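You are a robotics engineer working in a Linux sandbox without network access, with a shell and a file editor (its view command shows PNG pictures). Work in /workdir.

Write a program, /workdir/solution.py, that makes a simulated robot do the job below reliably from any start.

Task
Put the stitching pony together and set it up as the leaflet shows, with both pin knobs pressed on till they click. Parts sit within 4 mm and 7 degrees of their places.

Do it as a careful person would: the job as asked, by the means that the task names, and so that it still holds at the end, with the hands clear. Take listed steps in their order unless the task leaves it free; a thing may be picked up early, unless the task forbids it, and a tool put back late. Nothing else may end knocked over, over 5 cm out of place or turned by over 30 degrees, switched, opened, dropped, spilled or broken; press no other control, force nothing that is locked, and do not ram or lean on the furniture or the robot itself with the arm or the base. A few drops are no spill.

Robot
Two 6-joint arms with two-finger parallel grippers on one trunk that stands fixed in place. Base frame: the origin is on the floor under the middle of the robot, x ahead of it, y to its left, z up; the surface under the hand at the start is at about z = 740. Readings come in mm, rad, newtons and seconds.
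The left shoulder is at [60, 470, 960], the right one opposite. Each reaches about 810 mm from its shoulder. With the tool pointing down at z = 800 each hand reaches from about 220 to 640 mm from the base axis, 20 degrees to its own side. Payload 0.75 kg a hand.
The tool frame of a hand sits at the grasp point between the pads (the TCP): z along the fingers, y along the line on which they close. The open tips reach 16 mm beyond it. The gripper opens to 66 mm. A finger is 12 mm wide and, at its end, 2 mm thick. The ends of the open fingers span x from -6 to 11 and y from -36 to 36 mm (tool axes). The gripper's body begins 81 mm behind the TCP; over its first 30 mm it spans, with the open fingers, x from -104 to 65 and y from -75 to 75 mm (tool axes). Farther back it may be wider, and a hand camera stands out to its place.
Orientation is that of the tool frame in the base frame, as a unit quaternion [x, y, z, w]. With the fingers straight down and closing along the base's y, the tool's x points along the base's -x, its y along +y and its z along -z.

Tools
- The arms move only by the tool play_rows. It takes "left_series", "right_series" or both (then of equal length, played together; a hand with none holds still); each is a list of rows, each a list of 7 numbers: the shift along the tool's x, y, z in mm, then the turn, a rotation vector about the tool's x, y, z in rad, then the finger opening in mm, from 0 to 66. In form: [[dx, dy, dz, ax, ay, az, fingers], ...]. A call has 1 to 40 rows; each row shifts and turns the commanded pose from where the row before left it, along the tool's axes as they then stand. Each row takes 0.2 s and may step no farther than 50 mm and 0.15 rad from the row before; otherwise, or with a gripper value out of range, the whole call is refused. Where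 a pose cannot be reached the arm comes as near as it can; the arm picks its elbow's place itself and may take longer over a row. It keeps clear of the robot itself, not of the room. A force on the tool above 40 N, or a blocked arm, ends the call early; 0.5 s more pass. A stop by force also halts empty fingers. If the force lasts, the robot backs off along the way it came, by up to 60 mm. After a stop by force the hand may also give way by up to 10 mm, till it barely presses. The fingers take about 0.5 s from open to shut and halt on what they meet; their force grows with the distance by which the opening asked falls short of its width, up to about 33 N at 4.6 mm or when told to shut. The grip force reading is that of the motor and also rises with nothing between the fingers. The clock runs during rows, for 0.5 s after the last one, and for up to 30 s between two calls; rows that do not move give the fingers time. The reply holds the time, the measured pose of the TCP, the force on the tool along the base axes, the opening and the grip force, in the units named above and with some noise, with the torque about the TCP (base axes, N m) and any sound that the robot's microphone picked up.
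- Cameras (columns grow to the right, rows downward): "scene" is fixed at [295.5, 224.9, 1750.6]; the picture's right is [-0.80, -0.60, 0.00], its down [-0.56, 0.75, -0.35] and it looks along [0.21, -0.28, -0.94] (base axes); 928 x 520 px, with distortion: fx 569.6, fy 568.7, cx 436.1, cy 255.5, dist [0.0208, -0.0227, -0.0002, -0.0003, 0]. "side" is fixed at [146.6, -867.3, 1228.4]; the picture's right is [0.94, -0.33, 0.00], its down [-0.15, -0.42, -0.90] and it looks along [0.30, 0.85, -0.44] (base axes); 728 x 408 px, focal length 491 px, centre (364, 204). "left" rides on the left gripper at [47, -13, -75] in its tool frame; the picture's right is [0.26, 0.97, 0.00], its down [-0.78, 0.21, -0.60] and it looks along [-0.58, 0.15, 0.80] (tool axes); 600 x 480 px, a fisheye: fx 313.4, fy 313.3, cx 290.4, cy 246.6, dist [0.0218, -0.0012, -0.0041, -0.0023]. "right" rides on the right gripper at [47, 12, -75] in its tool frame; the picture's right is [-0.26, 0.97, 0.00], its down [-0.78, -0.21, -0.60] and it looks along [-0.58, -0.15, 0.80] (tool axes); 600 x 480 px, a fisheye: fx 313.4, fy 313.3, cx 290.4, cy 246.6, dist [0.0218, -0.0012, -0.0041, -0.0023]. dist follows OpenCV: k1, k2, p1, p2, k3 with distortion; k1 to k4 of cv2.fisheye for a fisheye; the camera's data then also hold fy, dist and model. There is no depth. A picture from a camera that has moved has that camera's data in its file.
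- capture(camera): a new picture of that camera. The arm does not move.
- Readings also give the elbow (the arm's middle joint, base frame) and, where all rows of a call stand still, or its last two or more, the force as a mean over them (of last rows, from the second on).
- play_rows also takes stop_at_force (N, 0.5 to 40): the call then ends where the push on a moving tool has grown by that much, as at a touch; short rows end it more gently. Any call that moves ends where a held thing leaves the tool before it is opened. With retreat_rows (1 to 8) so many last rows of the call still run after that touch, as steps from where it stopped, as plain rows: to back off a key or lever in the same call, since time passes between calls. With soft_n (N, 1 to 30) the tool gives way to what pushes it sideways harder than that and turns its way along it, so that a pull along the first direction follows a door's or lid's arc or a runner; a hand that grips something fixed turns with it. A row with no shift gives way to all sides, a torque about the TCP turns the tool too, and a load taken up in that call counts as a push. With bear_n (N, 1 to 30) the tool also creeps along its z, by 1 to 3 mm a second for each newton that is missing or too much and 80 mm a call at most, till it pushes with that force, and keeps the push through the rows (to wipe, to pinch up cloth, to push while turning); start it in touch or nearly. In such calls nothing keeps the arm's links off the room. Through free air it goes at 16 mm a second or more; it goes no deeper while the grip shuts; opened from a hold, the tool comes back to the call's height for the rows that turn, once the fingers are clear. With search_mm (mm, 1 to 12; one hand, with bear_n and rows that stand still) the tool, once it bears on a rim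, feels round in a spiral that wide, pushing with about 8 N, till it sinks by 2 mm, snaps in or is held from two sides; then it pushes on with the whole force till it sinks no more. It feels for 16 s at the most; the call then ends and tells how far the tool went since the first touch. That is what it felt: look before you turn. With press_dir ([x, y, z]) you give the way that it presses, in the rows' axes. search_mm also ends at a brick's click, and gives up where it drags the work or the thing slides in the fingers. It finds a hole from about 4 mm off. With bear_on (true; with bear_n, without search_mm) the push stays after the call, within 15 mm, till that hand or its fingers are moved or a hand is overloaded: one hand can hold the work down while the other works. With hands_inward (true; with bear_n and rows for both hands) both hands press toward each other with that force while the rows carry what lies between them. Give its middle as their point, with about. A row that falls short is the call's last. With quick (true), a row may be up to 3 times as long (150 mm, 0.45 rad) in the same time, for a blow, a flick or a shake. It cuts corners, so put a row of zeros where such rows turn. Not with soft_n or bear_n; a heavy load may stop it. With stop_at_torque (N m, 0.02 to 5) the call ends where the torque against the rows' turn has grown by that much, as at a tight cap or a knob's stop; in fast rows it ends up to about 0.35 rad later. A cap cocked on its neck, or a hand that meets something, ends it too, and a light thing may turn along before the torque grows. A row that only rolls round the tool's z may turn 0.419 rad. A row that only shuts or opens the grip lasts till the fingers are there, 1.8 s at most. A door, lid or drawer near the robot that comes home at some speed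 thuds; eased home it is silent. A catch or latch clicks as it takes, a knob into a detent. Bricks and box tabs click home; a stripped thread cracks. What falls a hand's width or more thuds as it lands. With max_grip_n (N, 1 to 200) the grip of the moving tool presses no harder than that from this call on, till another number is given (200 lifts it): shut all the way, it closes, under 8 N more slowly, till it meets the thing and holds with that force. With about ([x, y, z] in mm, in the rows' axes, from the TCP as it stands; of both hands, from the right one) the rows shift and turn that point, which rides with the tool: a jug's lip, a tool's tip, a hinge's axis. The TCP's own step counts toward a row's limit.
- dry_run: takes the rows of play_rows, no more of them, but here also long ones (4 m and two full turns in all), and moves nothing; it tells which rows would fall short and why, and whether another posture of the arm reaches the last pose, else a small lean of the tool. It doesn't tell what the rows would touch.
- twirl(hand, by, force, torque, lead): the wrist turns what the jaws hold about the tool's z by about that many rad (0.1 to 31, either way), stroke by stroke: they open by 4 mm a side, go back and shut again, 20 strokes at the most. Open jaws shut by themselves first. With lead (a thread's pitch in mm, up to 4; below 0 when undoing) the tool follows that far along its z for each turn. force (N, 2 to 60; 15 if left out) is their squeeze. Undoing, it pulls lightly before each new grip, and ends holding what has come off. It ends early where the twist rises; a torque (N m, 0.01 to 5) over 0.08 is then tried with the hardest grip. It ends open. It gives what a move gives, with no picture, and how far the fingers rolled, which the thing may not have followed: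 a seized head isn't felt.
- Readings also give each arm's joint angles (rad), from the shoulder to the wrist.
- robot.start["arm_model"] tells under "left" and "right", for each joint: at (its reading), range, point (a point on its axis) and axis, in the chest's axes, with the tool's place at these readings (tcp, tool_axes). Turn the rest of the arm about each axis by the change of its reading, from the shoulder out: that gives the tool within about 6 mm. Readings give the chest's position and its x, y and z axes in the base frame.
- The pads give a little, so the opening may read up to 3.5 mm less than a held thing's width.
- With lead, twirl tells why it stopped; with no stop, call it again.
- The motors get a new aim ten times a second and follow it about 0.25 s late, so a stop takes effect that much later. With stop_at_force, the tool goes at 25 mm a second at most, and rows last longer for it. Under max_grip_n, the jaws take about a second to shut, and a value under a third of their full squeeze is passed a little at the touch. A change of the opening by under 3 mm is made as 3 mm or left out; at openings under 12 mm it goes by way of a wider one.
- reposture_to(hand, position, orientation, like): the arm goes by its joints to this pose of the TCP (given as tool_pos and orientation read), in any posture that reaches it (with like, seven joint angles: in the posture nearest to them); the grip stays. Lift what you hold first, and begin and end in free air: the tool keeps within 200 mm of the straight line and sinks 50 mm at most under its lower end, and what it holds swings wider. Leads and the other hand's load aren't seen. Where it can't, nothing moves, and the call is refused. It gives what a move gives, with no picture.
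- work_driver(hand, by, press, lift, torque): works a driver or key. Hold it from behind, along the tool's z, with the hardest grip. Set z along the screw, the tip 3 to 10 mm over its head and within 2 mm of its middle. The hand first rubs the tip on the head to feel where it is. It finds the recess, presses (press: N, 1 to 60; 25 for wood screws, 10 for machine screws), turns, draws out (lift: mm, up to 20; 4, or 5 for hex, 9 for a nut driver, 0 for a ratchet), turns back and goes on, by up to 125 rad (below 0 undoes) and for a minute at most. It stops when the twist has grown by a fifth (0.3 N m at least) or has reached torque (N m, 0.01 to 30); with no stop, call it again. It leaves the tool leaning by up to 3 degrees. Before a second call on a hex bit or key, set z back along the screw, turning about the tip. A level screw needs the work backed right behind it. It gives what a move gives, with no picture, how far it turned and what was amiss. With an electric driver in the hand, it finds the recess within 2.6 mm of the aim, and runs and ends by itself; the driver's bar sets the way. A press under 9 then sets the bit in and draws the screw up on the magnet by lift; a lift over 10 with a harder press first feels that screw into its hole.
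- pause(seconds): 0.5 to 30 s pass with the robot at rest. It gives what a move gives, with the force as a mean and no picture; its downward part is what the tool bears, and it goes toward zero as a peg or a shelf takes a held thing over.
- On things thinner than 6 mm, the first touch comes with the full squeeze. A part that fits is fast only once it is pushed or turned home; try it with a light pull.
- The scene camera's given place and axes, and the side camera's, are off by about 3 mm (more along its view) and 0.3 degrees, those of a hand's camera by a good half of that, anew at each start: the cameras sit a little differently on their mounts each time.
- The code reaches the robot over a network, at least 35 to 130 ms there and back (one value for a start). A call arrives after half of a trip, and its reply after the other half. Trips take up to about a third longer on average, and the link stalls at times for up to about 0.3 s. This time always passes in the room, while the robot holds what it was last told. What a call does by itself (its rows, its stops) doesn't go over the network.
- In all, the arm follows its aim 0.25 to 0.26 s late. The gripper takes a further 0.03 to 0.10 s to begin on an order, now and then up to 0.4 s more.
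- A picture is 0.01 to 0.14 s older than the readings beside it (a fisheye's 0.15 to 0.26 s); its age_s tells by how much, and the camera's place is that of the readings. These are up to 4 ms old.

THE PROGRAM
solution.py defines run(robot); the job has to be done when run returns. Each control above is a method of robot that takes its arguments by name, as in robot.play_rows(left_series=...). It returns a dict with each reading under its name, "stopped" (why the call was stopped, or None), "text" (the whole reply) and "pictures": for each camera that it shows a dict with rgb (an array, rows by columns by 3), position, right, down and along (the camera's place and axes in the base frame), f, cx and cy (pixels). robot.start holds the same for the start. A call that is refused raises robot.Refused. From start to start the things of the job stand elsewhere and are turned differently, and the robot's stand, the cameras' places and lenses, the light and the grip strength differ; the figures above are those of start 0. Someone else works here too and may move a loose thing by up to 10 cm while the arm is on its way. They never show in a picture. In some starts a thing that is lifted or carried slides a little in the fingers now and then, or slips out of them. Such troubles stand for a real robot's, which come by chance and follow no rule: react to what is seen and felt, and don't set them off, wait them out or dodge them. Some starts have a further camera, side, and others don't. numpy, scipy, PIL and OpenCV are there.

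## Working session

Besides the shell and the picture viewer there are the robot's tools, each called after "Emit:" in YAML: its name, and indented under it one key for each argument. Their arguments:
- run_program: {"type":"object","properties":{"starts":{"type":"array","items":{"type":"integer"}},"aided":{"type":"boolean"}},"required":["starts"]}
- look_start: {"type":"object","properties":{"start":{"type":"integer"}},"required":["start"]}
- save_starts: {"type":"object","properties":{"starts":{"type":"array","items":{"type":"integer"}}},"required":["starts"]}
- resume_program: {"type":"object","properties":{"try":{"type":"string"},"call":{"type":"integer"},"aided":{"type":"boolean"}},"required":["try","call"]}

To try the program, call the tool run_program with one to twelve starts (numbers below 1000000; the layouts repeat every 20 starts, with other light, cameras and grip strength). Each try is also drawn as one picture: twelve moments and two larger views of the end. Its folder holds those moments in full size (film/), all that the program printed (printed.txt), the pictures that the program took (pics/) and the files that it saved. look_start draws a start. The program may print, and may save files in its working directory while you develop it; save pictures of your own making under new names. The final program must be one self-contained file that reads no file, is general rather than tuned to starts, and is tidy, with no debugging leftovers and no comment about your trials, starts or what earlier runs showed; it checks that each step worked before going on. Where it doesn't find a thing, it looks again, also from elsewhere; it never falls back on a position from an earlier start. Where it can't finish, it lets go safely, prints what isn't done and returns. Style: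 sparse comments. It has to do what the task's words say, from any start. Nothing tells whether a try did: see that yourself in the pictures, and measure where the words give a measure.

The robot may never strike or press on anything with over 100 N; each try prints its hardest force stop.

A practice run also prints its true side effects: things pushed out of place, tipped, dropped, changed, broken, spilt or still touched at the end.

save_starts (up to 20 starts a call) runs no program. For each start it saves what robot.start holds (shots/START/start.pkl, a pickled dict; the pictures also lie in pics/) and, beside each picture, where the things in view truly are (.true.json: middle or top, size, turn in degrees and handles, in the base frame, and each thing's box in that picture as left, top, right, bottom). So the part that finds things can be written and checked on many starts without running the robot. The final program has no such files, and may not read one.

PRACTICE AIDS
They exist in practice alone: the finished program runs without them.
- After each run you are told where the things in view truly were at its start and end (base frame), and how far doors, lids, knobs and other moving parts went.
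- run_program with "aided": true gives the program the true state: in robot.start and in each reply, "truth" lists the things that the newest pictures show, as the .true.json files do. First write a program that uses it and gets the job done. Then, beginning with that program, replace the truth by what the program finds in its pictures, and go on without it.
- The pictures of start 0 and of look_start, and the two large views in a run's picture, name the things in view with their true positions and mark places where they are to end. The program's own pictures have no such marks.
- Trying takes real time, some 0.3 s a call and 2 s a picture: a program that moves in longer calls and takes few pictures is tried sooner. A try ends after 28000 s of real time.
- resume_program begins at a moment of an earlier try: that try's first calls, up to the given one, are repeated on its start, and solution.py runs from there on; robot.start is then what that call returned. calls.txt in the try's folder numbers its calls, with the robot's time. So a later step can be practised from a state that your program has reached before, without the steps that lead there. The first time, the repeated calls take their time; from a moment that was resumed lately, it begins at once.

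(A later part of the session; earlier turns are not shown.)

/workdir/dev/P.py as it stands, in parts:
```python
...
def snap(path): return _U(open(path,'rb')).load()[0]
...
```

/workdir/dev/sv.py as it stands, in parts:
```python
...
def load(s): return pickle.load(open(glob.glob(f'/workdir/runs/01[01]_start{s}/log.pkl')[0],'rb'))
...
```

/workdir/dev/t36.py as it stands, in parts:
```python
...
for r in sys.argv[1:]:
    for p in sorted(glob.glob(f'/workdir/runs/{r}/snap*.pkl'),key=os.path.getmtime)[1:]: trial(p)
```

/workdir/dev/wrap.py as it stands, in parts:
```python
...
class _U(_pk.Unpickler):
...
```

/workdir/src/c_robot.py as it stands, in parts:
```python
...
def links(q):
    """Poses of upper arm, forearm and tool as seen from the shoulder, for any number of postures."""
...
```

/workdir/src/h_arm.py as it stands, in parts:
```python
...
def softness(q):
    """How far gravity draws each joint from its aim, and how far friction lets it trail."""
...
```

```bash
cd /workdir/dev; cat L.sh F.sh; ./L.sh 036_start76 200 | tail -90
```

```text
#!/bin/bash
# L.sh run : the main events of a log
grep -hE "PLAN|SEATED|TROUBLE|CRASH|MEND|MISSING|HINT|FOUND|TOUR|TEXT|PRINT|== end|FINAL|STAGE|NUDGE|FRAIL|SHOVE|VET|DRAG|BASE|FELT|SHUFFLE|reversed" /workdir/runs/$1/log.txt | cut -c1-${2:-170}
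#!/bin/bash
# F.sh run [from to] : the feeds of a log
awk -F/ -v a=${2:-0} -v b=${3:-99999} '$1>=a && $1<=b' /workdir/runs/$1/log.txt | grep -v "travel\| look \|== adv" | cut -c1-${4:-110} | awk '/settle/{l=$0;next}{if(l)print substr(l,1,40); l="";print}'
34/16   BASE [0.2 1.0 2.8 1.1 1.7 4.4 3.1 0.5 0.3 0.0 0.1 0.0 0.8 0.8 0.3 1.5]
34/16 PLAN spacer (left left) 9.10 grasp [0.0 -3.0 23.0] [0.0 1.0 0.0] 31.00 0
71/27 PLAN spacer (left) 4.25 grasp [0.0 11.3 30.9] [0.0 -0.8 -0.6] 31.00 0
106/39   TEXT stopped in row 4 (left hand): it sank and bears again, or is held from two sides; the commanded pose is now the measured one (the left tool went since the first touch: [-2.4, 2.0, -11.6]
107/39   FELT spacer 0.90 [0.3 -0.0 -0.0]
121/43   SEATED spacer True [-0.0 0.5 0.3] [0.6 0.4 -0.0 0.0 -0.3 -0.1]
123/45 PLAN jaw (left) 5.77 grasp [18.9 0.0 130.4] [-0.9 0.0 -0.5] 43.80 0
170/57   TEXT stopped in row 4 (left hand): it sank and bears again, or is held from two sides; the commanded pose is now the measured one (the left tool went since the first touch: [0.2, -1.4, -27.0]
171/57   FELT jaw 2.12 [0.9 -3.6 -0.0]
185/61   SEATED jaw True [0.6 0.6 0.5] [0.7 -0.7 0.5 -0.3 -0.2 -0.3]
187/63 PLAN jaw (left) 5.54 grasp [-12.4 0.0 105.2] [1.0 0.0 -0.3] 43.80 0
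230/75   TEXT stopped in row 4 (left hand): it sank and bears again, or is held from two sides; the commanded pose is now the measured one (the left tool went since the first touch: [-2.6, 1.8, -27.0]
231/75   FELT jaw 1.55 [0.3 -1.5 -0.0]
245/79   SEATED jaw True [0.4 0.5 0.6] [0.6 0.7 0.3 0.2 -0.5 0.0]
247/81 PLAN cover (right left) 11.91 grasp [-3.0 0.0 24.0] [-0.0 0.0 -1.0] 50.50 0
285/92 PLAN cover (left) 7.19 grasp [-8.9 0.0 25.6] [0.9 0.0 -0.5] 50.50 0
325/104   TEXT None (the left tool went since the first touch: [-3.1, 1.2, 0.4])
326/104   FELT cover 0.27 [-2.9 -0.5 0.0]
341/108   SEATED cover True [-0.4 0.8 1.3] [-0.9 0.1 -0.0 0.1 0.5 -0.1]
343/110 PLAN cover (right left) 10.88 grasp [-0.0 -4.5 23.5] [0.0 0.1 -1.0] 18.00 0
382/121 PLAN cover (left) 6.44 grasp [11.7 -0.0 26.7] [-0.8 0.0 -0.6] 50.50 0
421/133   TEXT None (the left tool went since the first touch: [-1.8, 3.0, -0.4])
422/133   FELT cover 0.25 [0.3 1.5 0.0]
436/137   SEATED cover True [-0.6 0.4 1.0] [-0.5 -0.3 0.1 0.0 0.4 0.1]
438/139 PLAN draw bar (right right) 37.28 grasp [23.0 -0.0 -5.0] [0.0 0.0 1.0] 19.80 20
483/154 HINT draw bar True 0.90 [406.9 -141.1 747.0]
490/157 FOUND draw bar True 0.91 [407.3 -141.2 747.0] [0.0 -0.0 1.0]
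490/157 PLAN draw bar (right right) 37.33 grasp [23.0 0.0 19.0] [0.0 0.0 -1.0] 19.80 20
536/172 HINT draw bar True 0.73 [423.3 -210.2 747.0]
543/175 FOUND draw bar True 0.71 [424.0 -210.4 747.0] [0.0 0.0 1.0]
543/175 PLAN draw bar (right right) 37.47 grasp [45.0 0.0 19.0] [0.0 0.0 -1.0] 33.60 20
580/186 PLAN draw bar (right) 10.33 grasp [78.9 -0.0 -1.6] [-0.9 0.0 0.5] 33.60 20
721/222   SEATED draw bar False [117.3 26.2 1.7] [117.2 11.3 23.7 0.9 0.8 -1.2]
728/226 MISSING draw bar (0.11 0.07)
738/231 MEND draw bar 117.30 26.18 1.71
740/233 PLAN draw bar (right) 10.42 grasp [78.9 0.0 15.6] [-0.9 0.0 -0.5] 33.60 20
749/239 HINT draw bar True 0.77 [599.4 -65.0 776.6]
756/242 FOUND draw bar True 0.80 [599.6 -64.8 776.5] [-0.2 -0.0 -1.0]
756/242 PLAN draw bar (right right) 36.36 grasp [57.8 -0.0 -5.2] [-0.4 0.0 0.9] 33.60 20
795/253 PLAN draw bar (right) 10.33 grasp [78.9 -0.0 -1.6] [-0.9 0.0 0.5] 33.60 20
865/269   SEATED draw bar True [68.5 1.6 2.1] [68.2 1.4 -0.9 0.4 2.0 0.3]
872/273 MEND draw bar 68.70 1.53 2.13
873/273   SHOVE draw bar right 68.70 0.90
890/275   SHOVED draw bar [67.1 1.6 1.9]
896/279 MEND draw bar 68.39 1.54 1.66
897/279   SHOVE draw bar right 68.39 0.80
930/281   SHOVED draw bar [66.9 2.3 2.3]
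937/285 MEND draw bar 67.79 1.62 2.09
939/287 PLAN draw bar (right) 10.74 grasp [77.7 0.0 16.7] [-0.8 0.0 -0.6] 33.60 20
966/293   SEATED draw bar False [71.5 11.2 2.2] [71.2 6.0 9.5 0.3 2.2 0.0]
974/298 MEND draw bar 71.59 1.84 3.13
975/298   SHOVE draw bar right 71.59 0.84
992/300   SHOVED draw bar [68.9 2.7 6.1]
998/304 MEND draw bar 71.55 3.52 5.39
999/304   SHOVE draw bar right 71.55 0.90
1016/306   SHOVED draw bar [67.9 3.8 6.0]
1022/310 MEND draw bar 71.18 3.94 5.64
1023/310   SHOVE draw bar right 71.18 0.88
1059/312   SHOVED draw bar [70.8 2.9 3.7]
1065/316 MEND draw bar 71.61 3.00 3.72
1067/318 PLAN draw bar (right) 12.12 grasp [81.3 0.0 11.9] [-0.8 0.0 -0.6] 33.60 45
1095/324   SEATED draw bar True [51.7 3.9 2.8] [51.4 0.4 3.9 0.2 2.8 0.4]
1101/328 MEND draw bar 51.01 0.58 2.15
1102/328   SHOVE draw bar right 51.01 0.60
1122/330   SHOVED draw bar [46.4 0.7 2.0]
1128/334 MEND draw bar 46.76 0.59 1.89
1129/334   SHOVE draw bar right 46.76 0.60
1160/336   SHOVED draw bar [44.7 1.4 2.3]
1166/340 MEND draw bar 45.79 1.05 2.07
1167/340   SHOVE draw bar right 45.79 0.60
1185/342   SHOVED draw bar [43.3 1.0 3.4]
1191/346 MEND draw bar 44.19 0.74 2.41
1193/348 PLAN draw bar (right) 10.30 grasp [78.9 0.0 15.6] [-0.9 0.0 -0.5] 33.60 0
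1219/354   SEATED draw bar True [46.8 8.6 6.4] [46.0 0.7 8.6 0.1 6.4 0.3]
1221/356 TROUBLE the draw bar does not sit right
1225/358 TROUBLE the draw bar does not sit right
1229/360 TROUBLE the draw bar does not sit right
1233/362 TROUBLE the draw bar does not sit right
1237/364 TROUBLE the draw bar does not sit right
1241/366 TROUBLE the draw bar does not sit right
1245/368 TROUBLE the draw bar does not sit right
1249/370 TROUBLE the draw bar does not sit right
1249/370 PRINT Giving up: the draw bar does not sit right
1251/370 PRINT Not done: draw bar, washer, wedge, reel pin, reel pin, blue reel, gold reel, knob, knob, needle case, beeswax
1251/370 == end cpu 129.01 t 1786.20
```

```bash
cd /workdir/dev; ./L.sh 036_start97 200 | tail -110
```

```text
34/16   BASE [0.1 0.8 2.2 1.1 1.5 20.0 2.8 0.5 0.3 0.0 0.1 0.0 0.8 0.8 0.7 1.7]
34/16 DRAG [0.0 0.0 0.0] -8.00 [0.1 1.4 3.8 1.4 2.4 7.1 3.6 0.9 0.3 0.0 0.1 0.0 0.8 0.8 0.5 1.8]
41/20 HINT base True 0.93 [606.5 0.5 761.6]
48/23 FOUND base True 0.85 [606.8 0.9 761.6] [-0.0 0.0 1.0]
50/25   BASE [0.9 2.0 20.0 1.8 20.0 7.3 4.2 1.1 0.3 0.3 0.1 0.0 0.8 0.8 0.2 1.4]
50/25   VET spacer [739.9 362.4 781.0] inf inf
50/25   FRAIL spacer False inf
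50/25 STAGE jaw (left left) 10.62 [455.2 559.2 761.9]
85/36   VET cover [762.9 -289.9 751.3] inf inf
85/36   FRAIL cover False inf
85/36   FRAIL cover True inf
85/36 STAGE blue reel (right left) 9.14 [416.0 48.9 740.0]
117/47   VET cover [762.9 -289.9 751.3] inf inf
117/47   FRAIL cover False inf
117/47   FRAIL cover True 6.60
117/47   SHUFFLE cover False
152/58   VET knob [702.7 -126.9 749.0] inf inf
152/58   FRAIL knob False inf
152/58   FRAIL knob True 9.46
152/58   SHUFFLE knob 13.92
185/69 PLAN spacer (left) 5.30 grasp [0.0 21.9 72.4] [0.0 -0.9 -0.5] 31.00 0
241/85   SEATED spacer True [0.4 0.1 0.2] [-0.1 0.2 0.4 0.2 0.1 0.0]
243/87 PLAN jaw (left left) 14.05 grasp [16.9 0.0 134.4] [-0.9 0.0 -0.4] 43.80 0
299/103   SEATED jaw True [0.2 7.0 5.9] [305.7 -580.8 741.2 -0.2 5.9 0.2]
301/105 PLAN jaw (left) 6.11 grasp [14.3 15.7 152.9] [0.0 -1.0 -0.3] 10.70 0
360/121   SEATED jaw True [-0.1 0.7 0.9] [-1.2 0.1 -0.0 0.2 0.4 -0.8]
362/123 PLAN jaw (left left) 13.36 grasp [0.0 -12.2 87.8] [0.0 0.9 -0.4] 16.00 0
420/139   SEATED jaw True [1.0 1.1 0.3] [-307.7 581.7 740.9 0.3 0.1 0.3]
422/141 PLAN jaw (left) 6.16 grasp [-5.2 0.0 128.8] [0.9 0.0 -0.4] 43.80 0
481/157   SEATED jaw True [0.3 0.0 0.5] [0.4 0.3 0.2 0.2 -0.3 -0.4]
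483/159 PLAN cover (right left left) 18.70 grasp [0.0 18.9 29.3] [0.0 -0.6 -0.8] 18.00 0
517/170 PLAN cover (left left) 12.35 grasp [14.6 -0.0 23.4] [-0.7 0.0 -0.7] 50.50 0
554/181 PLAN cover (left) 5.88 grasp [-16.4 0.0 17.2] [1.0 0.0 -0.3] 50.50 0
607/197   SEATED cover True [-0.4 0.2 0.3] [-0.9 -0.3 -0.1 0.1 -0.3 0.0]
609/199   SHUFFLE cover False
643/210   SHUFFLE cover False
676/221   SHUFFLE cover False
707/232   SHUFFLE cover False
739/243   SHUFFLE cover False
776/254   SHUFFLE cover False
813/265   SHUFFLE cover False
851/276 TROUBLE no way to place the cover
858/280 HINT cover True 0.72 [550.7 -249.2 749.0]
865/283 FOUND cover True 0.86 [551.0 -249.5 749.0] [-1.0 0.0 0.0]
865/283 TROUBLE no way to place the cover
872/287 HINT cover True 0.84 [551.0 -249.1 749.0]
879/290 FOUND cover True 0.86 [551.0 -249.4 749.0] [-1.0 0.0 0.0]
879/290 TROUBLE no way to place the cover
886/294 HINT cover True 0.92 [549.7 -247.3 753.5]
893/297 FOUND cover True 0.83 [551.0 -249.6 749.0] [-1.0 -0.0 0.0]
893/297 TROUBLE no way to place the cover
900/301 HINT cover True 0.83 [551.0 -249.1 749.0]
907/304 FOUND cover True 0.86 [551.0 -249.5 749.0] [-1.0 0.0 0.0]
907/304 TROUBLE no way to place the cover
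914/308 HINT cover True 0.89 [548.4 -249.0 757.2]
921/311 FOUND cover True 0.86 [551.0 -249.5 749.0] [1.0 0.0 0.0]
921/311 TROUBLE no way to place the cover
928/315 HINT cover True 0.83 [551.0 -249.0 749.0]
935/318 FOUND cover True 0.87 [551.0 -249.5 749.0] [-1.0 0.0 0.0]
935/318 TROUBLE no way to place the cover
942/322 HINT cover True 0.80 [551.2 -249.2 749.0]
949/325 FOUND cover True 0.86 [551.0 -249.3 749.0] [1.0 -0.0 0.0]
949/325 TROUBLE no way to place the cover
949/325 PRINT Giving up: no way to place the cover
951/325 PRINT Not done: cover, draw bar, washer, wedge, reel pin, reel pin, blue reel, gold reel, knob, knob, needle case, beeswax
951/325 == end cpu 198.34 t 1427.80
```

```bash
cd /workdir/dev; ./F.sh 036_start76 596 722 130 | head -150
```

```text
598/190   gripped 32.80 33.60
600/191   draw 8.12
601/191   draw 8.54
603/192   lifted 32.80 [2.0 -0.0 -3.1 -0.2 0.0 0.5]
603/192   deliver draw bar seat [592.5 37.0 809.9] [-0.0 -0.0 1.0]
603/192   way right 1 24 2 1
605/193   way right 1 24 1 1
607/194   way left 1 24 2 1
614/198   doubt [0.5 1.0 0.4 0.3 0.3 0.7]
620/198   settle 6 [3.3 -0.5 4.8] 0.64 [
621/198   feed 118.95 [1.4 0.6 5.5] [-7.5 -1.6 1.4]
622/198   feed 115.95 [2.5 -2.0 6.6] [-7.8 -2.6 1.4]
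623/198   feed 112.00 [5.4 -5.0 7.5] [-9.5 -6.2 2.9]
624/198     push 3 [5.0 -5.2 7.4] [8.1 1.9 -3.7]
627/200   gauge 117.47 9.44 1.74
631/202   doubt [0.5 0.8 1.5 0.4 1.0 0.6]
637/202   settle 6 [1.2 -0.7 3.5] 0.67 [
638/202   feed 119.16 [2.7 0.3 7.4] [-9.5 -2.4 1.6]
639/202   feed 116.16 [5.9 -1.4 9.4] [-1.5 -1.3 2.4]
640/202   feed 113.16 [7.4 -4.2 10.1] [-4.5 -3.4 2.9]
641/202     push 3 [6.8 -4.2 10.6] [7.7 1.8 -2.6]
644/204   gauge 117.32 11.75 0.87
648/206   doubt [0.5 0.8 0.3 0.3 0.2 0.6]
654/206   settle 6 [1.6 -0.0 5.7] 0.46 [
655/206   feed 118.47 [1.7 0.3 8.3] [-3.5 -1.1 1.5]
656/206   feed 115.47 [4.5 -1.5 7.4] [-6.8 -2.8 0.4]
657/206   feed 112.00 [6.8 -4.9 10.5] [-4.7 -4.5 2.2]
658/206     push 3 [6.4 -4.9 12.3] [9.2 0.0 -2.9]
661/208   gauge 116.92 12.88 1.67
665/210   doubt [0.5 1.0 1.5 0.4 1.0 0.7]
671/210   settle 6 [2.9 0.2 9.1] 0.63 [-
672/210   feed 118.26 [2.9 1.0 11.5] [-10.2 -5.0 2.3]
673/210   feed 115.26 [5.8 -2.0 11.2] [-9.2 -3.7 2.7]
674/210   feed 112.00 [6.6 -5.1 11.1] [-9.9 -6.8 2.4]
675/210     push 3 [6.6 -5.2 11.4] [8.6 1.4 -3.4]
678/212   gauge 116.81 13.02 1.15
682/214   doubt [0.5 0.9 1.5 0.4 1.0 0.7]
688/214   settle 6 [2.3 0.4 9.6] 0.73 [-
689/214   feed 118.07 [3.8 -0.4 8.9] [-7.2 -2.0 1.2]
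690/214   feed 115.07 [5.1 -2.7 9.7] [-6.6 -3.4 2.4]
691/214   feed 112.00 [7.7 -5.2 8.3] [-9.8 -5.3 2.5]
692/214     push 3 [6.2 -5.3 8.6] [10.3 1.5 -4.2]
695/216   gauge 116.96 7.34 0.87
699/218   doubt [0.5 1.0 0.3 0.3 0.2 0.7]
705/218   settle 6 [1.9 0.8 10.1] 1.11 [
706/218   feed 117.67 [7.2 -0.4 15.0] [-1.6 -0.8 1.2]
707/218   feed 114.67 [5.5 -3.6 10.6] [1.7 -0.5 1.5]
708/218     push 3 [5.1 -2.7 11.2] [3.8 0.2 -2.2]
709/218   feed 112.00 [8.3 -5.4 10.5] [-9.0 -5.8 3.1]
710/218     push 3 [6.6 -5.4 11.3] [6.2 -0.5 -4.0]
713/220   gauge 117.13 14.24 1.04
714/220   draw -8.73
721/222   SEATED draw bar False [117.3 26.2 1.7] [117.2 11.3 23.7 0.9 0.8 -1.2]
721/222   way left 1 24 2 1
722/222   way right 1 24 2 1
```

```bash
cd /workdir/dev; ./F.sh 036_start76 438 596 130 | head -60; cat show.py
```

```text
438/139 PLAN draw bar (right right) 37.28 grasp [23.0 -0.0 -5.0] [0.0 0.0 1.0] 19.80 20
438/139   way left 1 24 1 1
439/139   way right 1 24 1 1
441/140   way right 1 24 1 1
454/142   settle 3 [0.2 0.6 4.0] 0.24 [-
457/143   gripped 18.90 19.80
459/144   draw 2.44
460/144   draw 3.37
462/145   lifted 18.90 [-0.3 -0.3 -4.5 -2.1 0.4 -0.0]
462/145   deliver draw bar relay [418.3 -236.0 827.5] [1.0 0.0 0.0]
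462/145   way right 1 24 2 1
464/146   way right 1 24 1 1
468/147   feed 9.41 [0.4 0.1 2.6] [-1.3 -0.2 -1.7]
469/147   feed 6.41 [0.4 0.2 5.5] [-2.5 0.1 1.1]
469/147   down [11.9 -0.4 -0.6 -0.1 0.4 0.0]
474/148   way right 1 24 1 1
476/149   way right 1 24 3 1
480/152   way right 1 24 1 1
483/154 HINT draw bar True 0.90 [406.9 -141.1 747.0]
483/154   way right 1 24 1 1
485/155   way right 1 24 1 1
487/156   way right 1 24 1 1
488/156   way left 1 24 1 1
490/157 FOUND draw bar True 0.91 [407.3 -141.2 747.0] [0.0 -0.0 1.0]
490/157 PLAN draw bar (right right) 37.33 grasp [23.0 0.0 19.0] [0.0 0.0 -1.0] 19.80 20
490/157   way left 1 24 2 1
491/157   way right 1 24 1 1
493/158   way right 1 24 2 1
506/160   settle 3 [0.1 0.7 5.0] 0.46 [0
509/161   gripped 18.90 19.80
511/162   draw 8.61
512/162   draw 6.65
514/163   lifted 18.90 [-0.6 -0.4 -5.6 -2.3 0.4 0.4]
514/163   deliver draw bar relay [485.4 -231.8 827.5] [1.0 0.0 0.0]
514/163   way right 3 24 3 1
517/164   way right 1 24 1 1
521/165   feed 8.57 [-1.7 -0.9 2.6] [-0.3 -1.4 -0.5]
522/165   feed 5.57 [-1.7 -0.1 5.2] [-4.8 -1.7 1.3]
522/165   down [10.8 -1.6 0.4 -0.2 -0.2 0.1]
527/166   way right 1 24 1 1
529/167   way right 1 24 3 1
533/170   way right 1 24 1 1
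536/172 HINT draw bar True 0.73 [423.3 -210.2 747.0]
536/172   way right 1 24 1 1
538/173   way right 1 24 1 1
540/174   way right 1 24 1 1
541/174   way left 1 24 1 1
543/175 FOUND draw bar True 0.71 [424.0 -210.4 747.0] [0.0 0.0 1.0]
543/175 PLAN draw bar (right right) 37.47 grasp [45.0 0.0 19.0] [0.0 0.0 -1.0] 33.60 20
543/175   way left 1 24 1 1
544/175   way right 1 24 1 1
546/176   way right 1 24 2 1
559/178   settle 3 [1.1 0.7 8.4] 0.68 [0
562/179   gripped 33.00 33.60
564/180   draw 10.96
565/180   draw 11.17
567/181   lifted 33.00 [1.4 -0.4 -8.9 -1.6 1.0 -0.8]
567/181   deliver draw bar relay [420.9 -87.0 827.5] [1.0 0.0 0.0]
567/181   way right 1 24 2 1
569/182   way right 1 24 1 1
"""show.py run n[:cx,cy,half] ... -> v/a.png"""
from sv import *
import sys
run=glob.glob('/workdir/runs/'+sys.argv[1]+'*')[0]; R=records(run); ims=[]
for a in sys.argv[2:]:
    raw=a.endswith('r'); a=a.rstrip('r'); n,_,box=a.partition(':'); n=int(n); d=R.get(n); v=View('x',picture(run,n))
    k=1. if not box else 300/int(box.split(',')[2])
    if d: v.pose,v.blockers=d['pose'],d['blockers']
    im=draw(v,d['bodies'] if d and not raw else [],k)
    if box:
        cx,cy,h=map(int,box.split(',')); x0,y0=max(int((cx-h)*k),0),max(int((cy-.8*h)*k),0); im=im[y0:y0+480,x0:x0+600].copy()
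    cv2.putText(im,str(n),(5,20),0,.7,(0,255,255),2); ims.append(im)
sheet(ims,min(len(ims),3),'/workdir/v/a.png',(600,480) if len(ims)>1 else None)
```

```bash
cd /workdir/runs/036_start76; grep "travel right" log.txt | cut -c1-90 | awk 'NR%2==0' | head -60; awk -F/ '$1>=610 && $1<=640' log.txt | grep settle | cut -c1-120
```

```text
20/8 travel right miss [-0.3 6.2 -14.5 0.3 5.6 2.6]
24/10 travel right miss [-3.5 0.6 -4.5 2.8 3.7 -6.6]
28/12 travel right miss [0.4 -1.5 -2.9 -4.5 4.2 1.9]
32/14 travel right miss [16.5 -6.5 13.3 -5.4 -4.2 15.8]
124/45 travel right miss [-21.0 12.0 -16.5 9.2 9.2 -20.9]
188/63 travel right miss [5.0 -3.4 -6.7 1.5 8.8 2.2]
249/81 travel right miss [1.6 -12.3 -13.6 -4.8 24.6 -11.4]
272/87 travel right miss [-1.3 -13.3 0.7 -5.2 7.3 -2.5]
286/92 travel right miss [2.1 10.6 -29.7 4.8 26.3 16.7]
345/110 travel right miss [-3.0 -9.4 -11.4 -4.9 17.1 3.0]
369/116 travel right miss [-0.5 -3.9 -13.4 -0.4 7.7 7.5]
383/121 travel right miss [-0.2 8.5 -19.6 -1.7 17.8 3.0]
440/139 travel right miss [-0.5 -11.7 -0.1 -6.9 9.2 5.8]
463/145 travel right miss [-1.3 -24.8 19.9 14.2 -5.9 6.2]
475/148 travel right miss [0.6 -20.0 1.8 2.8 -5.0 12.7]
481/152 travel right miss [-9.9 13.7 -41.8 5.6 28.5 -8.6]
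486/155 travel right miss [-3.4 -3.9 -4.5 -7.3 11.6 -16.9]
492/157 travel right miss [-2.0 -14.6 -1.2 13.0 14.5 -22.8]
516/163 travel right miss [0.3 -20.8 13.9 10.1 -10.6 10.9]
528/166 travel right miss [-0.2 -21.0 -0.3 0.9 -1.0 21.9]
534/170 travel right miss [-6.8 14.8 -39.0 3.2 25.0 1.7]
539/173 travel right miss [-0.8 -15.3 19.5 7.4 -3.3 -4.7]
545/175 travel right miss [-3.5 -11.3 -14.5 -10.0 15.8 4.9]
568/181 travel right miss [1.5 -20.6 1.4 -11.9 -16.0 27.1]
581/186 travel right miss [-0.5 -21.9 -0.8 -9.5 -4.7 24.6]
604/192 travel right miss [3.0 -16.0 16.6 1.0 2.0 9.1]
723/222 travel right miss [-2.1 -7.1 -16.3 1.7 17.1 0.5]
729/226 travel right miss [0.0 -18.4 2.3 9.0 -6.0 -28.9]
733/228 travel right miss [-3.3 -4.5 -7.5 2.5 8.3 -6.7]
737/230 travel right miss [-2.9 -6.2 -17.0 -0.5 16.6 0.3]
743/234 travel right miss [-1.0 -22.1 13.3 4.3 -13.7 -18.6]
750/239 travel right miss [-0.9 -7.6 -22.7 -10.1 25.8 21.8]
754/241 travel right miss [3.3 11.8 -31.4 9.5 19.6 -6.8]
760/243 travel right miss [2.2 -22.8 1.9 -3.7 10.7 6.4]
784/249 travel right miss [-6.2 -22.9 1.3 18.6 -25.5 -30.3]
798/254 travel right miss [-4.0 -16.7 -18.5 17.9 24.3 -25.4]
821/260 travel right miss [1.8 -13.7 20.0 -9.9 -4.0 15.3]
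871/272 travel right miss [2.5 -5.2 -2.2 7.8 2.7 -30.7]
874/273 travel right miss [4.6 -11.6 -8.5 -21.5 0.8 32.1]
895/278 travel right miss [-0.2 -11.7 -10.6 6.7 3.6 -20.0]
898/279 travel right miss [2.7 -13.1 5.0 -8.6 -4.0 15.0]
934/283 travel right miss [0.7 -13.3 1.5 -1.8 2.5 6.9]
940/287 travel right miss [-3.1 -15.7 5.4 8.1 6.8 19.4]
967/293 travel right miss [8.7 7.8 -50.1 -9.0 29.8 8.5]
973/297 travel right miss [0.8 -16.7 -3.2 13.9 -4.7 -20.4]
976/298 travel right miss [-0.7 -21.2 1.7 -15.8 -6.8 19.0]
997/303 travel right miss [-4.1 -9.1 -22.8 26.4 7.3 -39.0]
1000/304 travel right miss [1.0 -22.3 18.3 1.9 -9.1 7.5]
1021/309 travel right miss [-0.2 -15.7 -24.2 20.7 8.7 -30.2]
1024/310 travel right miss [-2.1 -20.8 4.8 -7.5 -1.7 10.0]
1064/315 travel right miss [3.9 -13.3 -10.1 3.7 9.4 -29.9]
1071/319 travel right miss [-1.0 -25.1 15.6 4.5 -3.2 17.0]
1100/327 travel right miss [0.7 -10.1 -18.4 14.8 7.5 -38.4]
1103/328 travel right miss [1.4 -25.7 10.6 -12.8 -7.8 24.9]
1127/333 travel right miss [-0.9 -8.8 -12.2 20.8 12.3 -31.0]
1130/334 travel right miss [3.7 -21.4 9.0 2.9 -13.4 19.0]
1165/339 travel right miss [-0.4 -21.0 5.0 9.7 1.1 -24.5]
1168/340 travel right miss [1.3 -16.6 12.8 -1.3 -12.8 27.6]
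1190/345 travel right miss [0.8 -11.1 -4.3 12.7 6.0 -25.8]
1196/349 travel right miss [-3.3 -6.3 11.7 1.2 -0.3 10.8]
614/198   settle 0 [0.8 -2.0 6.6] 0.26 [-4.4 -12.4 6.0 0.3 6.0 4.6]
615/198   settle 1 [2.6 -0.1 6.7] 0.47 [-1.0 -10.8 2.5 3.0 -1.5 5.3]
616/198   settle 2 [3.1 0.5 6.9] 0.59 [0.1 -10.9 2.7 4.7 -4.0 4.9]
617/198   settle 3 [1.6 0.7 5.8] 0.31 [1.1 -10.5 2.1 -0.0 -2.2 6.6]
618/198   settle 4 [-1.3 0.8 5.6] 0.27 [1.4 -10.2 -0.3 -5.8 5.7 8.7]
619/198   settle 5 [2.5 0.9 6.7] 0.34 [1.4 -10.5 -4.9 -5.9 -1.0 14.0]
620/198   settle 6 [3.3 -0.5 4.8] 0.64 [-1.3 -9.1 5.3 4.6 -4.6 6.9]
631/202   settle 0 [-2.2 -4.6 -1.3] 0.53 [-7.0 -10.2 25.6 3.7 1.6 -9.1]
632/202   settle 1 [-0.2 0.9 4.4] 0.22 [2.4 -10.2 -0.0 -7.9 1.5 14.5]
633/202   settle 2 [1.8 1.6 7.5] 0.45 [2.1 -10.1 -3.6 -0.9 -0.2 7.5]
634/202   settle 3 [3.3 0.3 7.3] 0.47 [-0.6 -8.9 -3.4 1.2 0.1 10.7]
635/202   settle 4 [2.7 0.0 5.9] 0.45 [-0.7 -8.7 -0.3 1.2 -0.4 10.8]
636/202   settle 5 [2.9 -0.4 5.7] 0.47 [-1.5 -8.4 -0.1 1.1 -0.1 10.6]
637/202   settle 6 [1.2 -0.7 3.5] 0.67 [-1.5 -8.3 8.7 4.5 -0.5 7.8]
```

```bash
cd /workdir/runs/036_start76; grep "travel" log.txt | cut -c1-90 | head -64; grep -n "TEXT" log.txt | cut -c1-200 | head -20; head -12 calls.txt | cut -c1-250
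```

```text
2/0 travel right miss [2.9 3.2 2.5 -2.2 -3.7 2.0]
4/0 travel left miss [0.1 0.4 -4.2 0.1 2.6 2.8]
7/2 travel left miss [-2.0 0.0 2.5 -4.0 -5.9 -1.1]
9/3 travel left miss [-0.1 1.6 0.7 0.5 -2.5 -2.7]
11/4 travel left miss [-0.2 -1.1 6.0 -2.2 -1.5 -3.8]
13/5 travel left miss [0.8 5.6 -10.3 1.1 4.8 -2.1]
15/6 travel left miss [-1.1 -1.4 1.0 1.1 -5.6 -1.8]
17/7 travel left miss [-1.6 7.0 -9.5 2.6 4.9 -7.3]
19/8 travel left miss [-19.9 5.0 -4.2 11.5 2.0 -16.0]
20/8 travel right miss [-0.3 6.2 -14.5 0.3 5.6 2.6]
22/9 travel right miss [-2.3 -0.7 -0.0 3.3 -2.2 -2.0]
24/10 travel right miss [-3.5 0.6 -4.5 2.8 3.7 -6.6]
26/11 travel right miss [1.3 -1.8 4.7 3.8 -5.8 1.9]
28/12 travel right miss [0.4 -1.5 -2.9 -4.5 4.2 1.9]
30/13 travel right miss [-1.0 -2.5 4.8 3.9 1.6 -3.0]
32/14 travel right miss [16.5 -6.5 13.3 -5.4 -4.2 15.8]
35/16 travel left miss [8.1 -9.0 2.0 2.9 7.5 11.8]
37/17 travel left miss [-0.6 -5.1 7.5 5.0 4.2 -1.2]
57/22 travel left miss [-5.1 4.2 -7.2 1.3 1.0 -5.5]
59/23 travel left miss [0.2 6.5 -4.7 3.3 1.5 1.0]
72/27 travel left miss [-8.5 -5.1 1.4 -1.4 -9.9 -3.7]
74/28 travel left miss [2.9 0.8 5.2 -9.5 -0.7 12.4]
92/33 travel left miss [-3.4 4.0 -18.3 -16.4 10.5 13.4]
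94/34 travel left miss [-0.5 1.4 1.6 0.2 1.0 2.0]
96/35 travel right miss [2.4 -2.5 -6.8 -2.5 3.5 4.7]
124/45 travel right miss [-21.0 12.0 -16.5 9.2 9.2 -20.9]
125/45 travel left miss [4.2 -3.1 -3.2 19.7 -2.6 -15.9]
127/46 travel left miss [-1.8 1.4 2.5 0.5 -2.8 2.6]
146/51 travel left miss [6.5 5.4 -19.7 5.9 -0.6 -10.9]
150/52 travel left miss [3.0 -1.7 10.7 13.9 -2.6 -12.5]
153/53 travel right miss [2.6 -5.4 -4.2 5.8 5.3 -13.1]
188/63 travel right miss [5.0 -3.4 -6.7 1.5 8.8 2.2]
189/63 travel left miss [2.5 -13.2 20.7 -1.2 -6.1 -0.9]
191/64 travel left miss [-4.2 -5.5 3.3 6.2 -3.4 -10.0]
209/69 travel left miss [0.8 -2.3 6.5 -3.7 -3.5 -3.0]
213/70 travel left miss [-0.9 3.0 -7.3 0.3 0.2 -9.2]
216/71 travel right miss [1.0 -3.9 -16.7 12.0 12.4 -20.9]
248/81 travel left miss [-2.4 -2.0 4.3 1.7 -4.0 -5.3]
249/81 travel right miss [1.6 -12.3 -13.6 -4.8 24.6 -11.4]
251/82 travel right miss [-1.5 -7.1 -18.8 -5.6 22.6 4.8]
272/87 travel right miss [-1.3 -13.3 0.7 -5.2 7.3 -2.5]
274/88 travel right miss [0.4 2.1 -7.3 -3.6 11.8 -3.6]
286/92 travel right miss [2.1 10.6 -29.7 4.8 26.3 16.7]
287/92 travel left miss [-2.2 -4.3 -2.2 -2.4 -5.5 -0.3]
289/93 travel left miss [1.2 1.8 -3.4 -9.3 -1.1 -3.2]
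307/98 travel left miss [5.9 36.5 -81.5 10.0 17.0 -37.5]
309/99 travel left miss [0.8 20.7 -41.7 4.4 9.2 -21.5]
311/100 travel right miss [4.2 17.5 -40.7 -17.9 17.9 35.3]
344/110 travel left miss [-5.5 -5.6 -1.3 -3.3 -1.2 2.2]
345/110 travel right miss [-3.0 -9.4 -11.4 -4.9 17.1 3.0]
347/111 travel right miss [0.5 -11.7 -5.5 0.0 18.0 -5.5]
369/116 travel right miss [-0.5 -3.9 -13.4 -0.4 7.7 7.5]
371/117 travel right miss [-0.0 -5.2 -8.0 -4.9 8.7 -0.9]
383/121 travel right miss [-0.2 8.5 -19.6 -1.7 17.8 3.0]
384/121 travel left miss [-4.1 -12.1 2.3 -15.4 9.8 23.3]
386/122 travel left miss [2.5 -4.2 -7.1 -2.2 -2.9 3.7]
402/127 travel left miss [-4.0 0.1 -8.1 -0.7 1.1 -3.7]
404/128 travel left miss [-2.9 4.3 -7.6 0.0 0.8 -5.2]
407/129 travel right miss [-0.3 16.8 -51.0 -23.4 22.3 27.9]
439/139 travel left miss [11.3 -3.1 11.6 0.4 -4.6 11.4]
440/139 travel right miss [-0.5 -11.7 -0.1 -6.9 9.2 5.8]
442/140 travel right miss [-3.7 -14.9 8.2 -0.4 2.7 -7.5]
463/145 travel right miss [-1.3 -24.8 19.9 14.2 -5.9 6.2]
465/146 travel right miss [-0.1 -29.3 33.8 5.0 -10.9 2.6]
120:106/39   TEXT stopped in row 4 (left hand): it sank and bears again, or is held from two sides; the commanded pose is now the measured one (the left tool went since the first touch: [-2.4, 2.0, -1
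194:170/57   TEXT stopped in row 4 (left hand): it sank and bears again, or is held from two sides; the commanded pose is now the measured one (the left tool went since the first touch: [0.2, -1.4, -2
265:230/75   TEXT stopped in row 4 (left hand): it sank and bears again, or is held from two sides; the commanded pose is now the measured one (the left tool went since the first touch: [-2.6, 1.8, -2
383:325/104   TEXT None (the left tool went since the first touch: [-3.1, 1.2, 0.4])
505:421/133   TEXT None (the left tool went since the first touch: [-1.8, 3.0, -0.4])
1 0.8 s reposture_to
2 4.4 s play_rows
3 5.1 s reposture_to
4 8.7 s play_rows
5 8.8 s capture
6 8.9 s capture
7 12.9 s play_rows
8 13.0 s capture
9 15.6 s play_rows
10 15.7 s capture
11 19.9 s play_rows
12 20.0 s capture
```

```bash
cd /workdir/runs; cat > /tmp/miss.py <<'EOF'
import sys,re,numpy as np,glob
np.set_printoptions(suppress=True,precision=1,linewidth=200)
for d in sorted(sum((glob.glob(a) for a in sys.argv[1:]),[])):
    for h in ('left','right'):
        M=np.array([[float(x) for x in l.split('[')[1].split(']')[0].split()] for l in open(d+'/log.txt') if 'travel '+h in l])
        S=np.array([[float(x) for x in l.split('[')[1].split(']')[0].split()] for l in open(d+'/log.txt') if 'settle 6' in l] or np.zeros((0,3)))
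        if len(M): print(d,h[0],len(M),'mean',M.mean(0),'sd',M.std(0), len(S))
EOF
python3 /tmp/miss.py '036_*' '034_*' '032_*'
```

```text
032_start30 l 87 mean [ 0.7 -1.1  2.3 -1.2 -0.7  0.5] sd [ 4.5  6.8 10.6  5.5  7.3  7.5] 4
032_start30 r 100 mean [-0.9 -0.6  0.7  0.2  0.2 -0.1] sd [5.8 5.3 7.9 5.2 5.6 7.1] 4
032_start35 l 55 mean [-0.3 -1.6 -2.6 -0.5  1.6  1.8] sd [ 5.   8.6  7.   7.5  7.  10.9] 3
032_start35 r 85 mean [-0.  -0.2 -0.7  0.3 -0.  -0.3] sd [2.9 4.1 6.5 4.3 4.8 4.9] 3
032_start36 l 102 mean [ 0.5 -0.9  1.8 -0.3 -0.1  0.8] sd [5.1 6.  9.3 5.9 5.2 7.8] 3
032_start36 r 78 mean [-1.7 -2.8  0.3  0.1  1.  -0.5] sd [ 9.1 10.3 10.1  7.7  5.8  9.9] 3
032_start37 l 101 mean [-0.1 -0.1 -0.2 -0.1  0.2  0.1] sd [3.9 4.9 9.3 4.5 5.6 6.8] 5
032_start37 r 107 mean [-1.  -3.1 -1.7  0.8  1.3  0.2] sd [7.4 6.6 9.2 9.  7.2 9.6] 5
032_start38 l 159 mean [ 0.1  0.3  0.1  0.1 -0.4 -0. ] sd [6.8 4.2 7.  5.2 5.1 7.7] 18
032_start38 r 219 mean [-0.9  0.4  0.9 -0.1  0.1 -0.5] sd [6.3 5.4 7.9 6.3 5.1 8.3] 18
032_start39 l 83 mean [-0.1  0.   1.  -0.2 -0.4 -0.4] sd [4.1 4.8 8.  4.7 4.6 7. ] 6
032_start39 r 66 mean [-0.1 -0.5  0.7  1.3 -0.3 -1.1] sd [4.4 5.2 8.7 5.1 5.4 6.1] 6
032_start40 l 95 mean [ 0.3 -0.2  0.4  0.3 -0.1 -0.4] sd [3.5 4.3 6.2 5.  4.6 5.1] 4
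032_start40 r 78 mean [-0.9 -0.9 -0.2 -0.   0.3 -0.3] sd [4.9 7.8 9.5 6.  5.8 8.4] 4
032_start42 l 89 mean [ 0.4 -1.6  1.5 -0.2  0.   0.8] sd [ 6.5  8.1 10.3  5.2  6.4  7. ] 4
032_start42 r 74 mean [ 0.3  0.3  0.1  0.3 -0.1 -0.3] sd [3.9 5.9 7.2 5.6 5.7 7.4] 4
034_start44 l 95 mean [ 0.4 -1.3  1.7  0.1 -0.1 -0. ] sd [4.  4.9 7.3 3.8 5.5 5.7] 6
034_start44 r 83 mean [-2.7 -3.9  4.7  0.2 -0.3 -1.7] sd [11.2  9.2 12.5 12.6  7.8 15.7] 6
034_start45 l 107 mean [ 1.2 -1.1  0.5 -0.   0.7  0.7] sd [7.2 4.5 5.8 6.3 5.5 8.4] 5
034_start45 r 77 mean [-1.4 -0.4 -1.5  1.1 -0.7 -2.2] sd [7.1 7.5 7.3 8.2 5.5 8.5] 5
034_start46 l 100 mean [ 0.2  0.6  0.2 -0.4 -0.7  0.8] sd [2.5 5.2 7.7 5.1 5.7 6. ] 3
034_start46 r 63 mean [-0.6 -0.7  0.2  2.  -0.9 -1. ] sd [ 7.1  5.4 10.3  8.   6.4  8.8] 3
034_start47 l 88 mean [ 0.7  1.  -1.6 -0.1  0.4 -0.2] sd [4.5 5.8 8.3 5.6 6.  6.8] 4
034_start47 r 84 mean [-0.4  0.3 -0.8 -0.  -0.1 -0.5] sd [4.6 6.1 8.5 3.8 5.3 5.4] 4
034_start51 l 81 mean [-0.4  0.1  0.3 -0.1 -1.3 -0.8] sd [3.1 3.6 5.1 4.  4.1 6.6] 2
034_start51 r 78 mean [-0.5  0.7  0.3 -0.5  0.7 -0.6] sd [3.9 5.  6.1 6.1 4.8 7. ] 2
034_start53 l 97 mean [ 0.2  0.1  0.3 -0.3  0.   0.6] sd [2.1 2.9 4.4 3.8 3.6 5.2] 3
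034_start53 r 59 mean [-3.7 -2.7 -1.4  3.5  0.9 -1.2] sd [12.3  7.6 11.8 10.   7.3 12.3] 3
034_start54 l 92 mean [-0.2  0.6 -0.7 -0.5  0.4  0.7] sd [3.3 4.  6.3 4.4 4.8 5.8] 5
034_start54 r 77 mean [-2.6 -5.6  6.9 -0.   0.  -1.5] sd [10.4 11.  14.6  8.9  8.6 13.1] 5
034_start58 l 82 mean [ 1.2  0.2  2.2 -0.7  0.1  0.2] sd [4.9 3.8 7.3 5.3 5.9 7.9] 3
034_start58 r 87 mean [-0.2  0.4  1.1 -0.1  1.1  0.6] sd [4.2 6.  8.5 4.8 4.7 6.9] 3
036_start69 l 101 mean [ 0.7  0.5  0.1 -0.  -0.2 -0.2] sd [3.8 4.5 7.  5.3 4.6 5.5] 4
036_start69 r 79 mean [-0.4 -2.6  1.5 -0.2  0.5 -0.2] sd [7.8 7.1 9.5 7.9 6.5 9.8] 4
036_start70 l 79 mean [ 0.1 -0.2  1.2 -0.1  0.3  0.3] sd [ 4.7  7.3 11.9  5.9  7.3  8.1] 9
036_start70 r 76 mean [-0.7 -1.7  3.2  0.1 -0.4 -0.3] sd [ 7.8  6.4 11.5  6.   6.9  9.8] 9
036_start76 l 45 mean [-0.6  0.3 -2.3  0.8 -0.1 -2.4] sd [ 4.9  8.1 16.   6.4  5.7  9.9] 17
036_start76 r 121 mean [-0.9 -9.2 -7.9  1.9  6.3 -0.6] sd [ 5.4 12.9 18.8 10.6 13.  18. ] 17
036_start81 l 84 mean [ 0.5 -0.3  1.4 -0.6  0.1  0.7] sd [4.5 4.7 7.4 4.  4.7 6.2] 8
036_start81 r 80 mean [-1.5  0.7 -0.2  0.2 -0.9 -0.5] sd [ 7.1  5.8  9.9  9.6  7.6 10.5] 8
036_start89 l 106 mean [-0.3 -0.3 -0.4  0.4  0.4 -0. ] sd [2.8 4.4 6.4 3.9 5.6 5.6] 4
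036_start89 r 86 mean [-0.6 -1.6  0.2 -0.   0.1 -0.1] sd [5.  6.2 6.8 5.8 4.7 6.3] 4
036_start90 l 83 mean [-0.1 -0.2  0.6  0.1 -0.6  0.1] sd [4.4 5.5 8.8 5.5 5.8 6.7] 6
036_start90 r 77 mean [ 0.3 -0.9  1.   0.3 -0.4  0.1] sd [4.1 6.2 9.8 4.8 5.6 6.1] 6
036_start96 l 93 mean [ 0.1  0.2 -0.4 -0.2 -0.1  0.3] sd [3.4 5.1 8.5 5.4 5.1 6.8] 2
036_start96 r 84 mean [-0.8  0.2 -0.9  0.3  0.6 -0.6] sd [5.9 4.6 7.1 4.8 5.  6.6] 2
036_start97 l 63 mean [-0.2 -0.   0.9  0.5  0.8  0.1] sd [ 4.7  6.3 10.2  6.2  6.   8.4] 2
036_start97 r 88 mean [ 0.7 -1.5  2.9  0.1 -0.   0.6] sd [4.  4.1 8.1 3.8 6.7 6.6] 2
```

```bash
cd /workdir/dev; cat P.py; cat > t41.py <<'EOF'
"""cartesian desync at the snapshots: t41.py RUN hand"""
from sv import *
import sys,re,P
run='/workdir/runs/'+sys.argv[1]
for f in sorted(glob.glob(run+'/snap*.pkl'),key=lambda f:int(re.findall(r'snap(\d+)',f)[0])):
    job,st=P._U(open(f,'rb')).load(); out=f'{st["calls"]:5d}'
    for h in sys.argv[2:]:
        a=job.arms[h]
        if a.aim is None: continue
        sag,drag=softness(a.q); E=links(a.aim+sag-a.way*drag)[2]; M=links(a.q)[2]
        out+=f'  {h[0]} at {M[:3,3].round()} d {(M-E)[:3,3].round(1)} rot {(Rotation.from_matrix(M[:3,:3]@E[:3,:3].T).as_rotvec()*1000).round()}'.replace('.00','')
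    print(out)
EOF
python3 t41.py 036_start76 right
```

```text
import os; os.environ["OMP_NUM_THREADS"]=os.environ["OPENBLAS_NUM_THREADS"]="1"
import glob as _g
for _f in sorted(_g.glob('/workdir/src/[a-z]_*.py')): exec(compile(open(_f).read(), _f, 'exec'))
np.set_printoptions(suppress=True, precision=2, linewidth=200)
exec(compile(open('/workdir/dev/wrap.py').read(),'/workdir/dev/wrap.py','exec'))
import __main__ as _m
for _k,_v in list(globals().items()):
    if isinstance(_v,type): setattr(_m,_k,_v)
def snap(path): return _U(open(path,'rb')).load()[0]
def records(run):
    f=open(run+'/shots.pkl','rb'); out={}
    while True:
        try: d=_U(f).load(); out[d['n']]=d
        except EOFError: return out
def picture(run,n):
    p,buf=_pk.load(open(f'{run}/my/{n}.pkl','rb')); p['rgb']=cv2.imdecode(buf,1); return p
def note(*a):
    if not isinstance(a[0],Shot) and os.environ.get('V'): print(*map(_f,a))
Job.advance = _advance
    0
   32  r at [224 -66 170] d [-0.80  3.10 -1.90] rot [-0  1  1]
   69  r at [223 -67 175] d [-1.70  2.60  2.70] rot [ -5 -11  -2]
  121  r at [ 532  316 -102] d [0.70 1.90 3] rot [ 4 -4  2]
  185  r at [ 462  485 -128] d [-0.20  3.10  4.30] rot [-2 -6  6]
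  245  r at [406 549 -90] d [0.50 4.60 9.40] rot [ 1 -4  6]
  283  r at [ 344  401 -143] d [ 1.90  2 12.20] rot [ 2 -5  4]
  341  r at [511 468  35] d [ 1.50  5.30 10.60] rot [ 7 -7 -1]
  380  r at [ 367  409 -135] d [-1.40  1.30 10.80] rot [ 4 -3 -2]
  436  r at [508 488  39] d [ 2.50  1.90 12] rot [  4 -10  -6]
  478  r at [ 300  176 -101] d [-0.40  1.90  9.10] rot [ 2  1 -4]
  531  r at [347 263 -73] d [ 0.50  0.90 12.70] rot [ 2 -9  1]
  578  r at [352 329 -70] d [ 0.20  0.20 14.20] rot [ 6 -4 -7]
  726  r at [459 428 -82] d [ 1.10 -1.50 12.40] rot [ 7 -1  0]
  738  r at [519 365 -38] d [ 2 -2.80 13.80] rot [ 4 -6 -4]
  744  r at [459 428 -81] d [ 1.30 -1.90 13.60] rot [ 2 -3  3]
  793  r at [461  95 -37] d [-0.70 -2.90 11.80] rot [-1 -5 -1]
  865  r at [528 338 -98] d [ 1.70 -2.50 13.20] rot [ 7 -7 -3]
  890  r at [ 529  342 -121] d [ 2.50 -1.70 12.70] rot [ 6 -2 -2]
  930  r at [ 530  375 -112] d [ 2.90 -2.10 15] rot [ 8  2 -7]
  937  r at [472 447 -73] d [ 2.20 -1.30 14.20] rot [ 5 -6 -0]
  968  r at [522 403 -57] d [ 1.50  2.50 14.80] rot [ 2 -8 -1]
  992  r at [ 535  339 -125] d [ 4.20 -0.50 14.40] rot [ 5 -6 -7]
 1016  r at [ 532  338 -125] d [ 2.30 -1.20 15.20] rot [ 3 -5 -7]
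 1059  r at [ 531  415 -114] d [ 3.30 -3.30 12.40] rot [ 3 -5 -7]
 1065  r at [475 450 -69] d [ 1.40 -2.10 14.60] rot [-1 -8 -3]
 1095  r at [533 344 -88] d [ 3.40 -3.90 13.80] rot [ 5 -7 -4]
 1122  r at [ 534  343 -110] d [ 2.80 -2.60 16.50] rot [  6  -2 -11]
 1160  r at [ 531  393 -109] d [ 1.90 -3.60 14.20] rot [ 4 -4 -8]
 1185  r at [ 538  344 -113] d [ 2.10 -3.80 13.70] rot [ 6 -5 -8]
 1191  r at [409 483 -58] d [ 1 -2 10.50] rot [-0 -0 -4]
 1219  r at [531 346 -83] d [ 1.20 -3 13.80] rot [  2  -4 -10]
 1222  r at [532 306 -45] d [ 1.10 -4.10 13.60] rot [  9  -4 -12]
 1226  r at [531 267  -9] d [ 0.20 -2.70 12] rot [ 7 -8 -5]
 1230  r at [529 228  28] d [-0.20 -2.60 13] rot [ 4 -2 -4]
 1234  r at [527 186  65] d [-0.70 -5 12.90] rot [  4  -2 -12]
 1238  r at [525 145 104] d [ 0.80 -4.20 14.50] rot [ 4 -8 -8]
 1242  r at [521 104 143] d [-1.90 -4.30 16.60] rot [  1 -10 -11]
 1246  r at [517  64 177] d [-1.70 -3.80 14.40] rot [  5  -6 -12]
```

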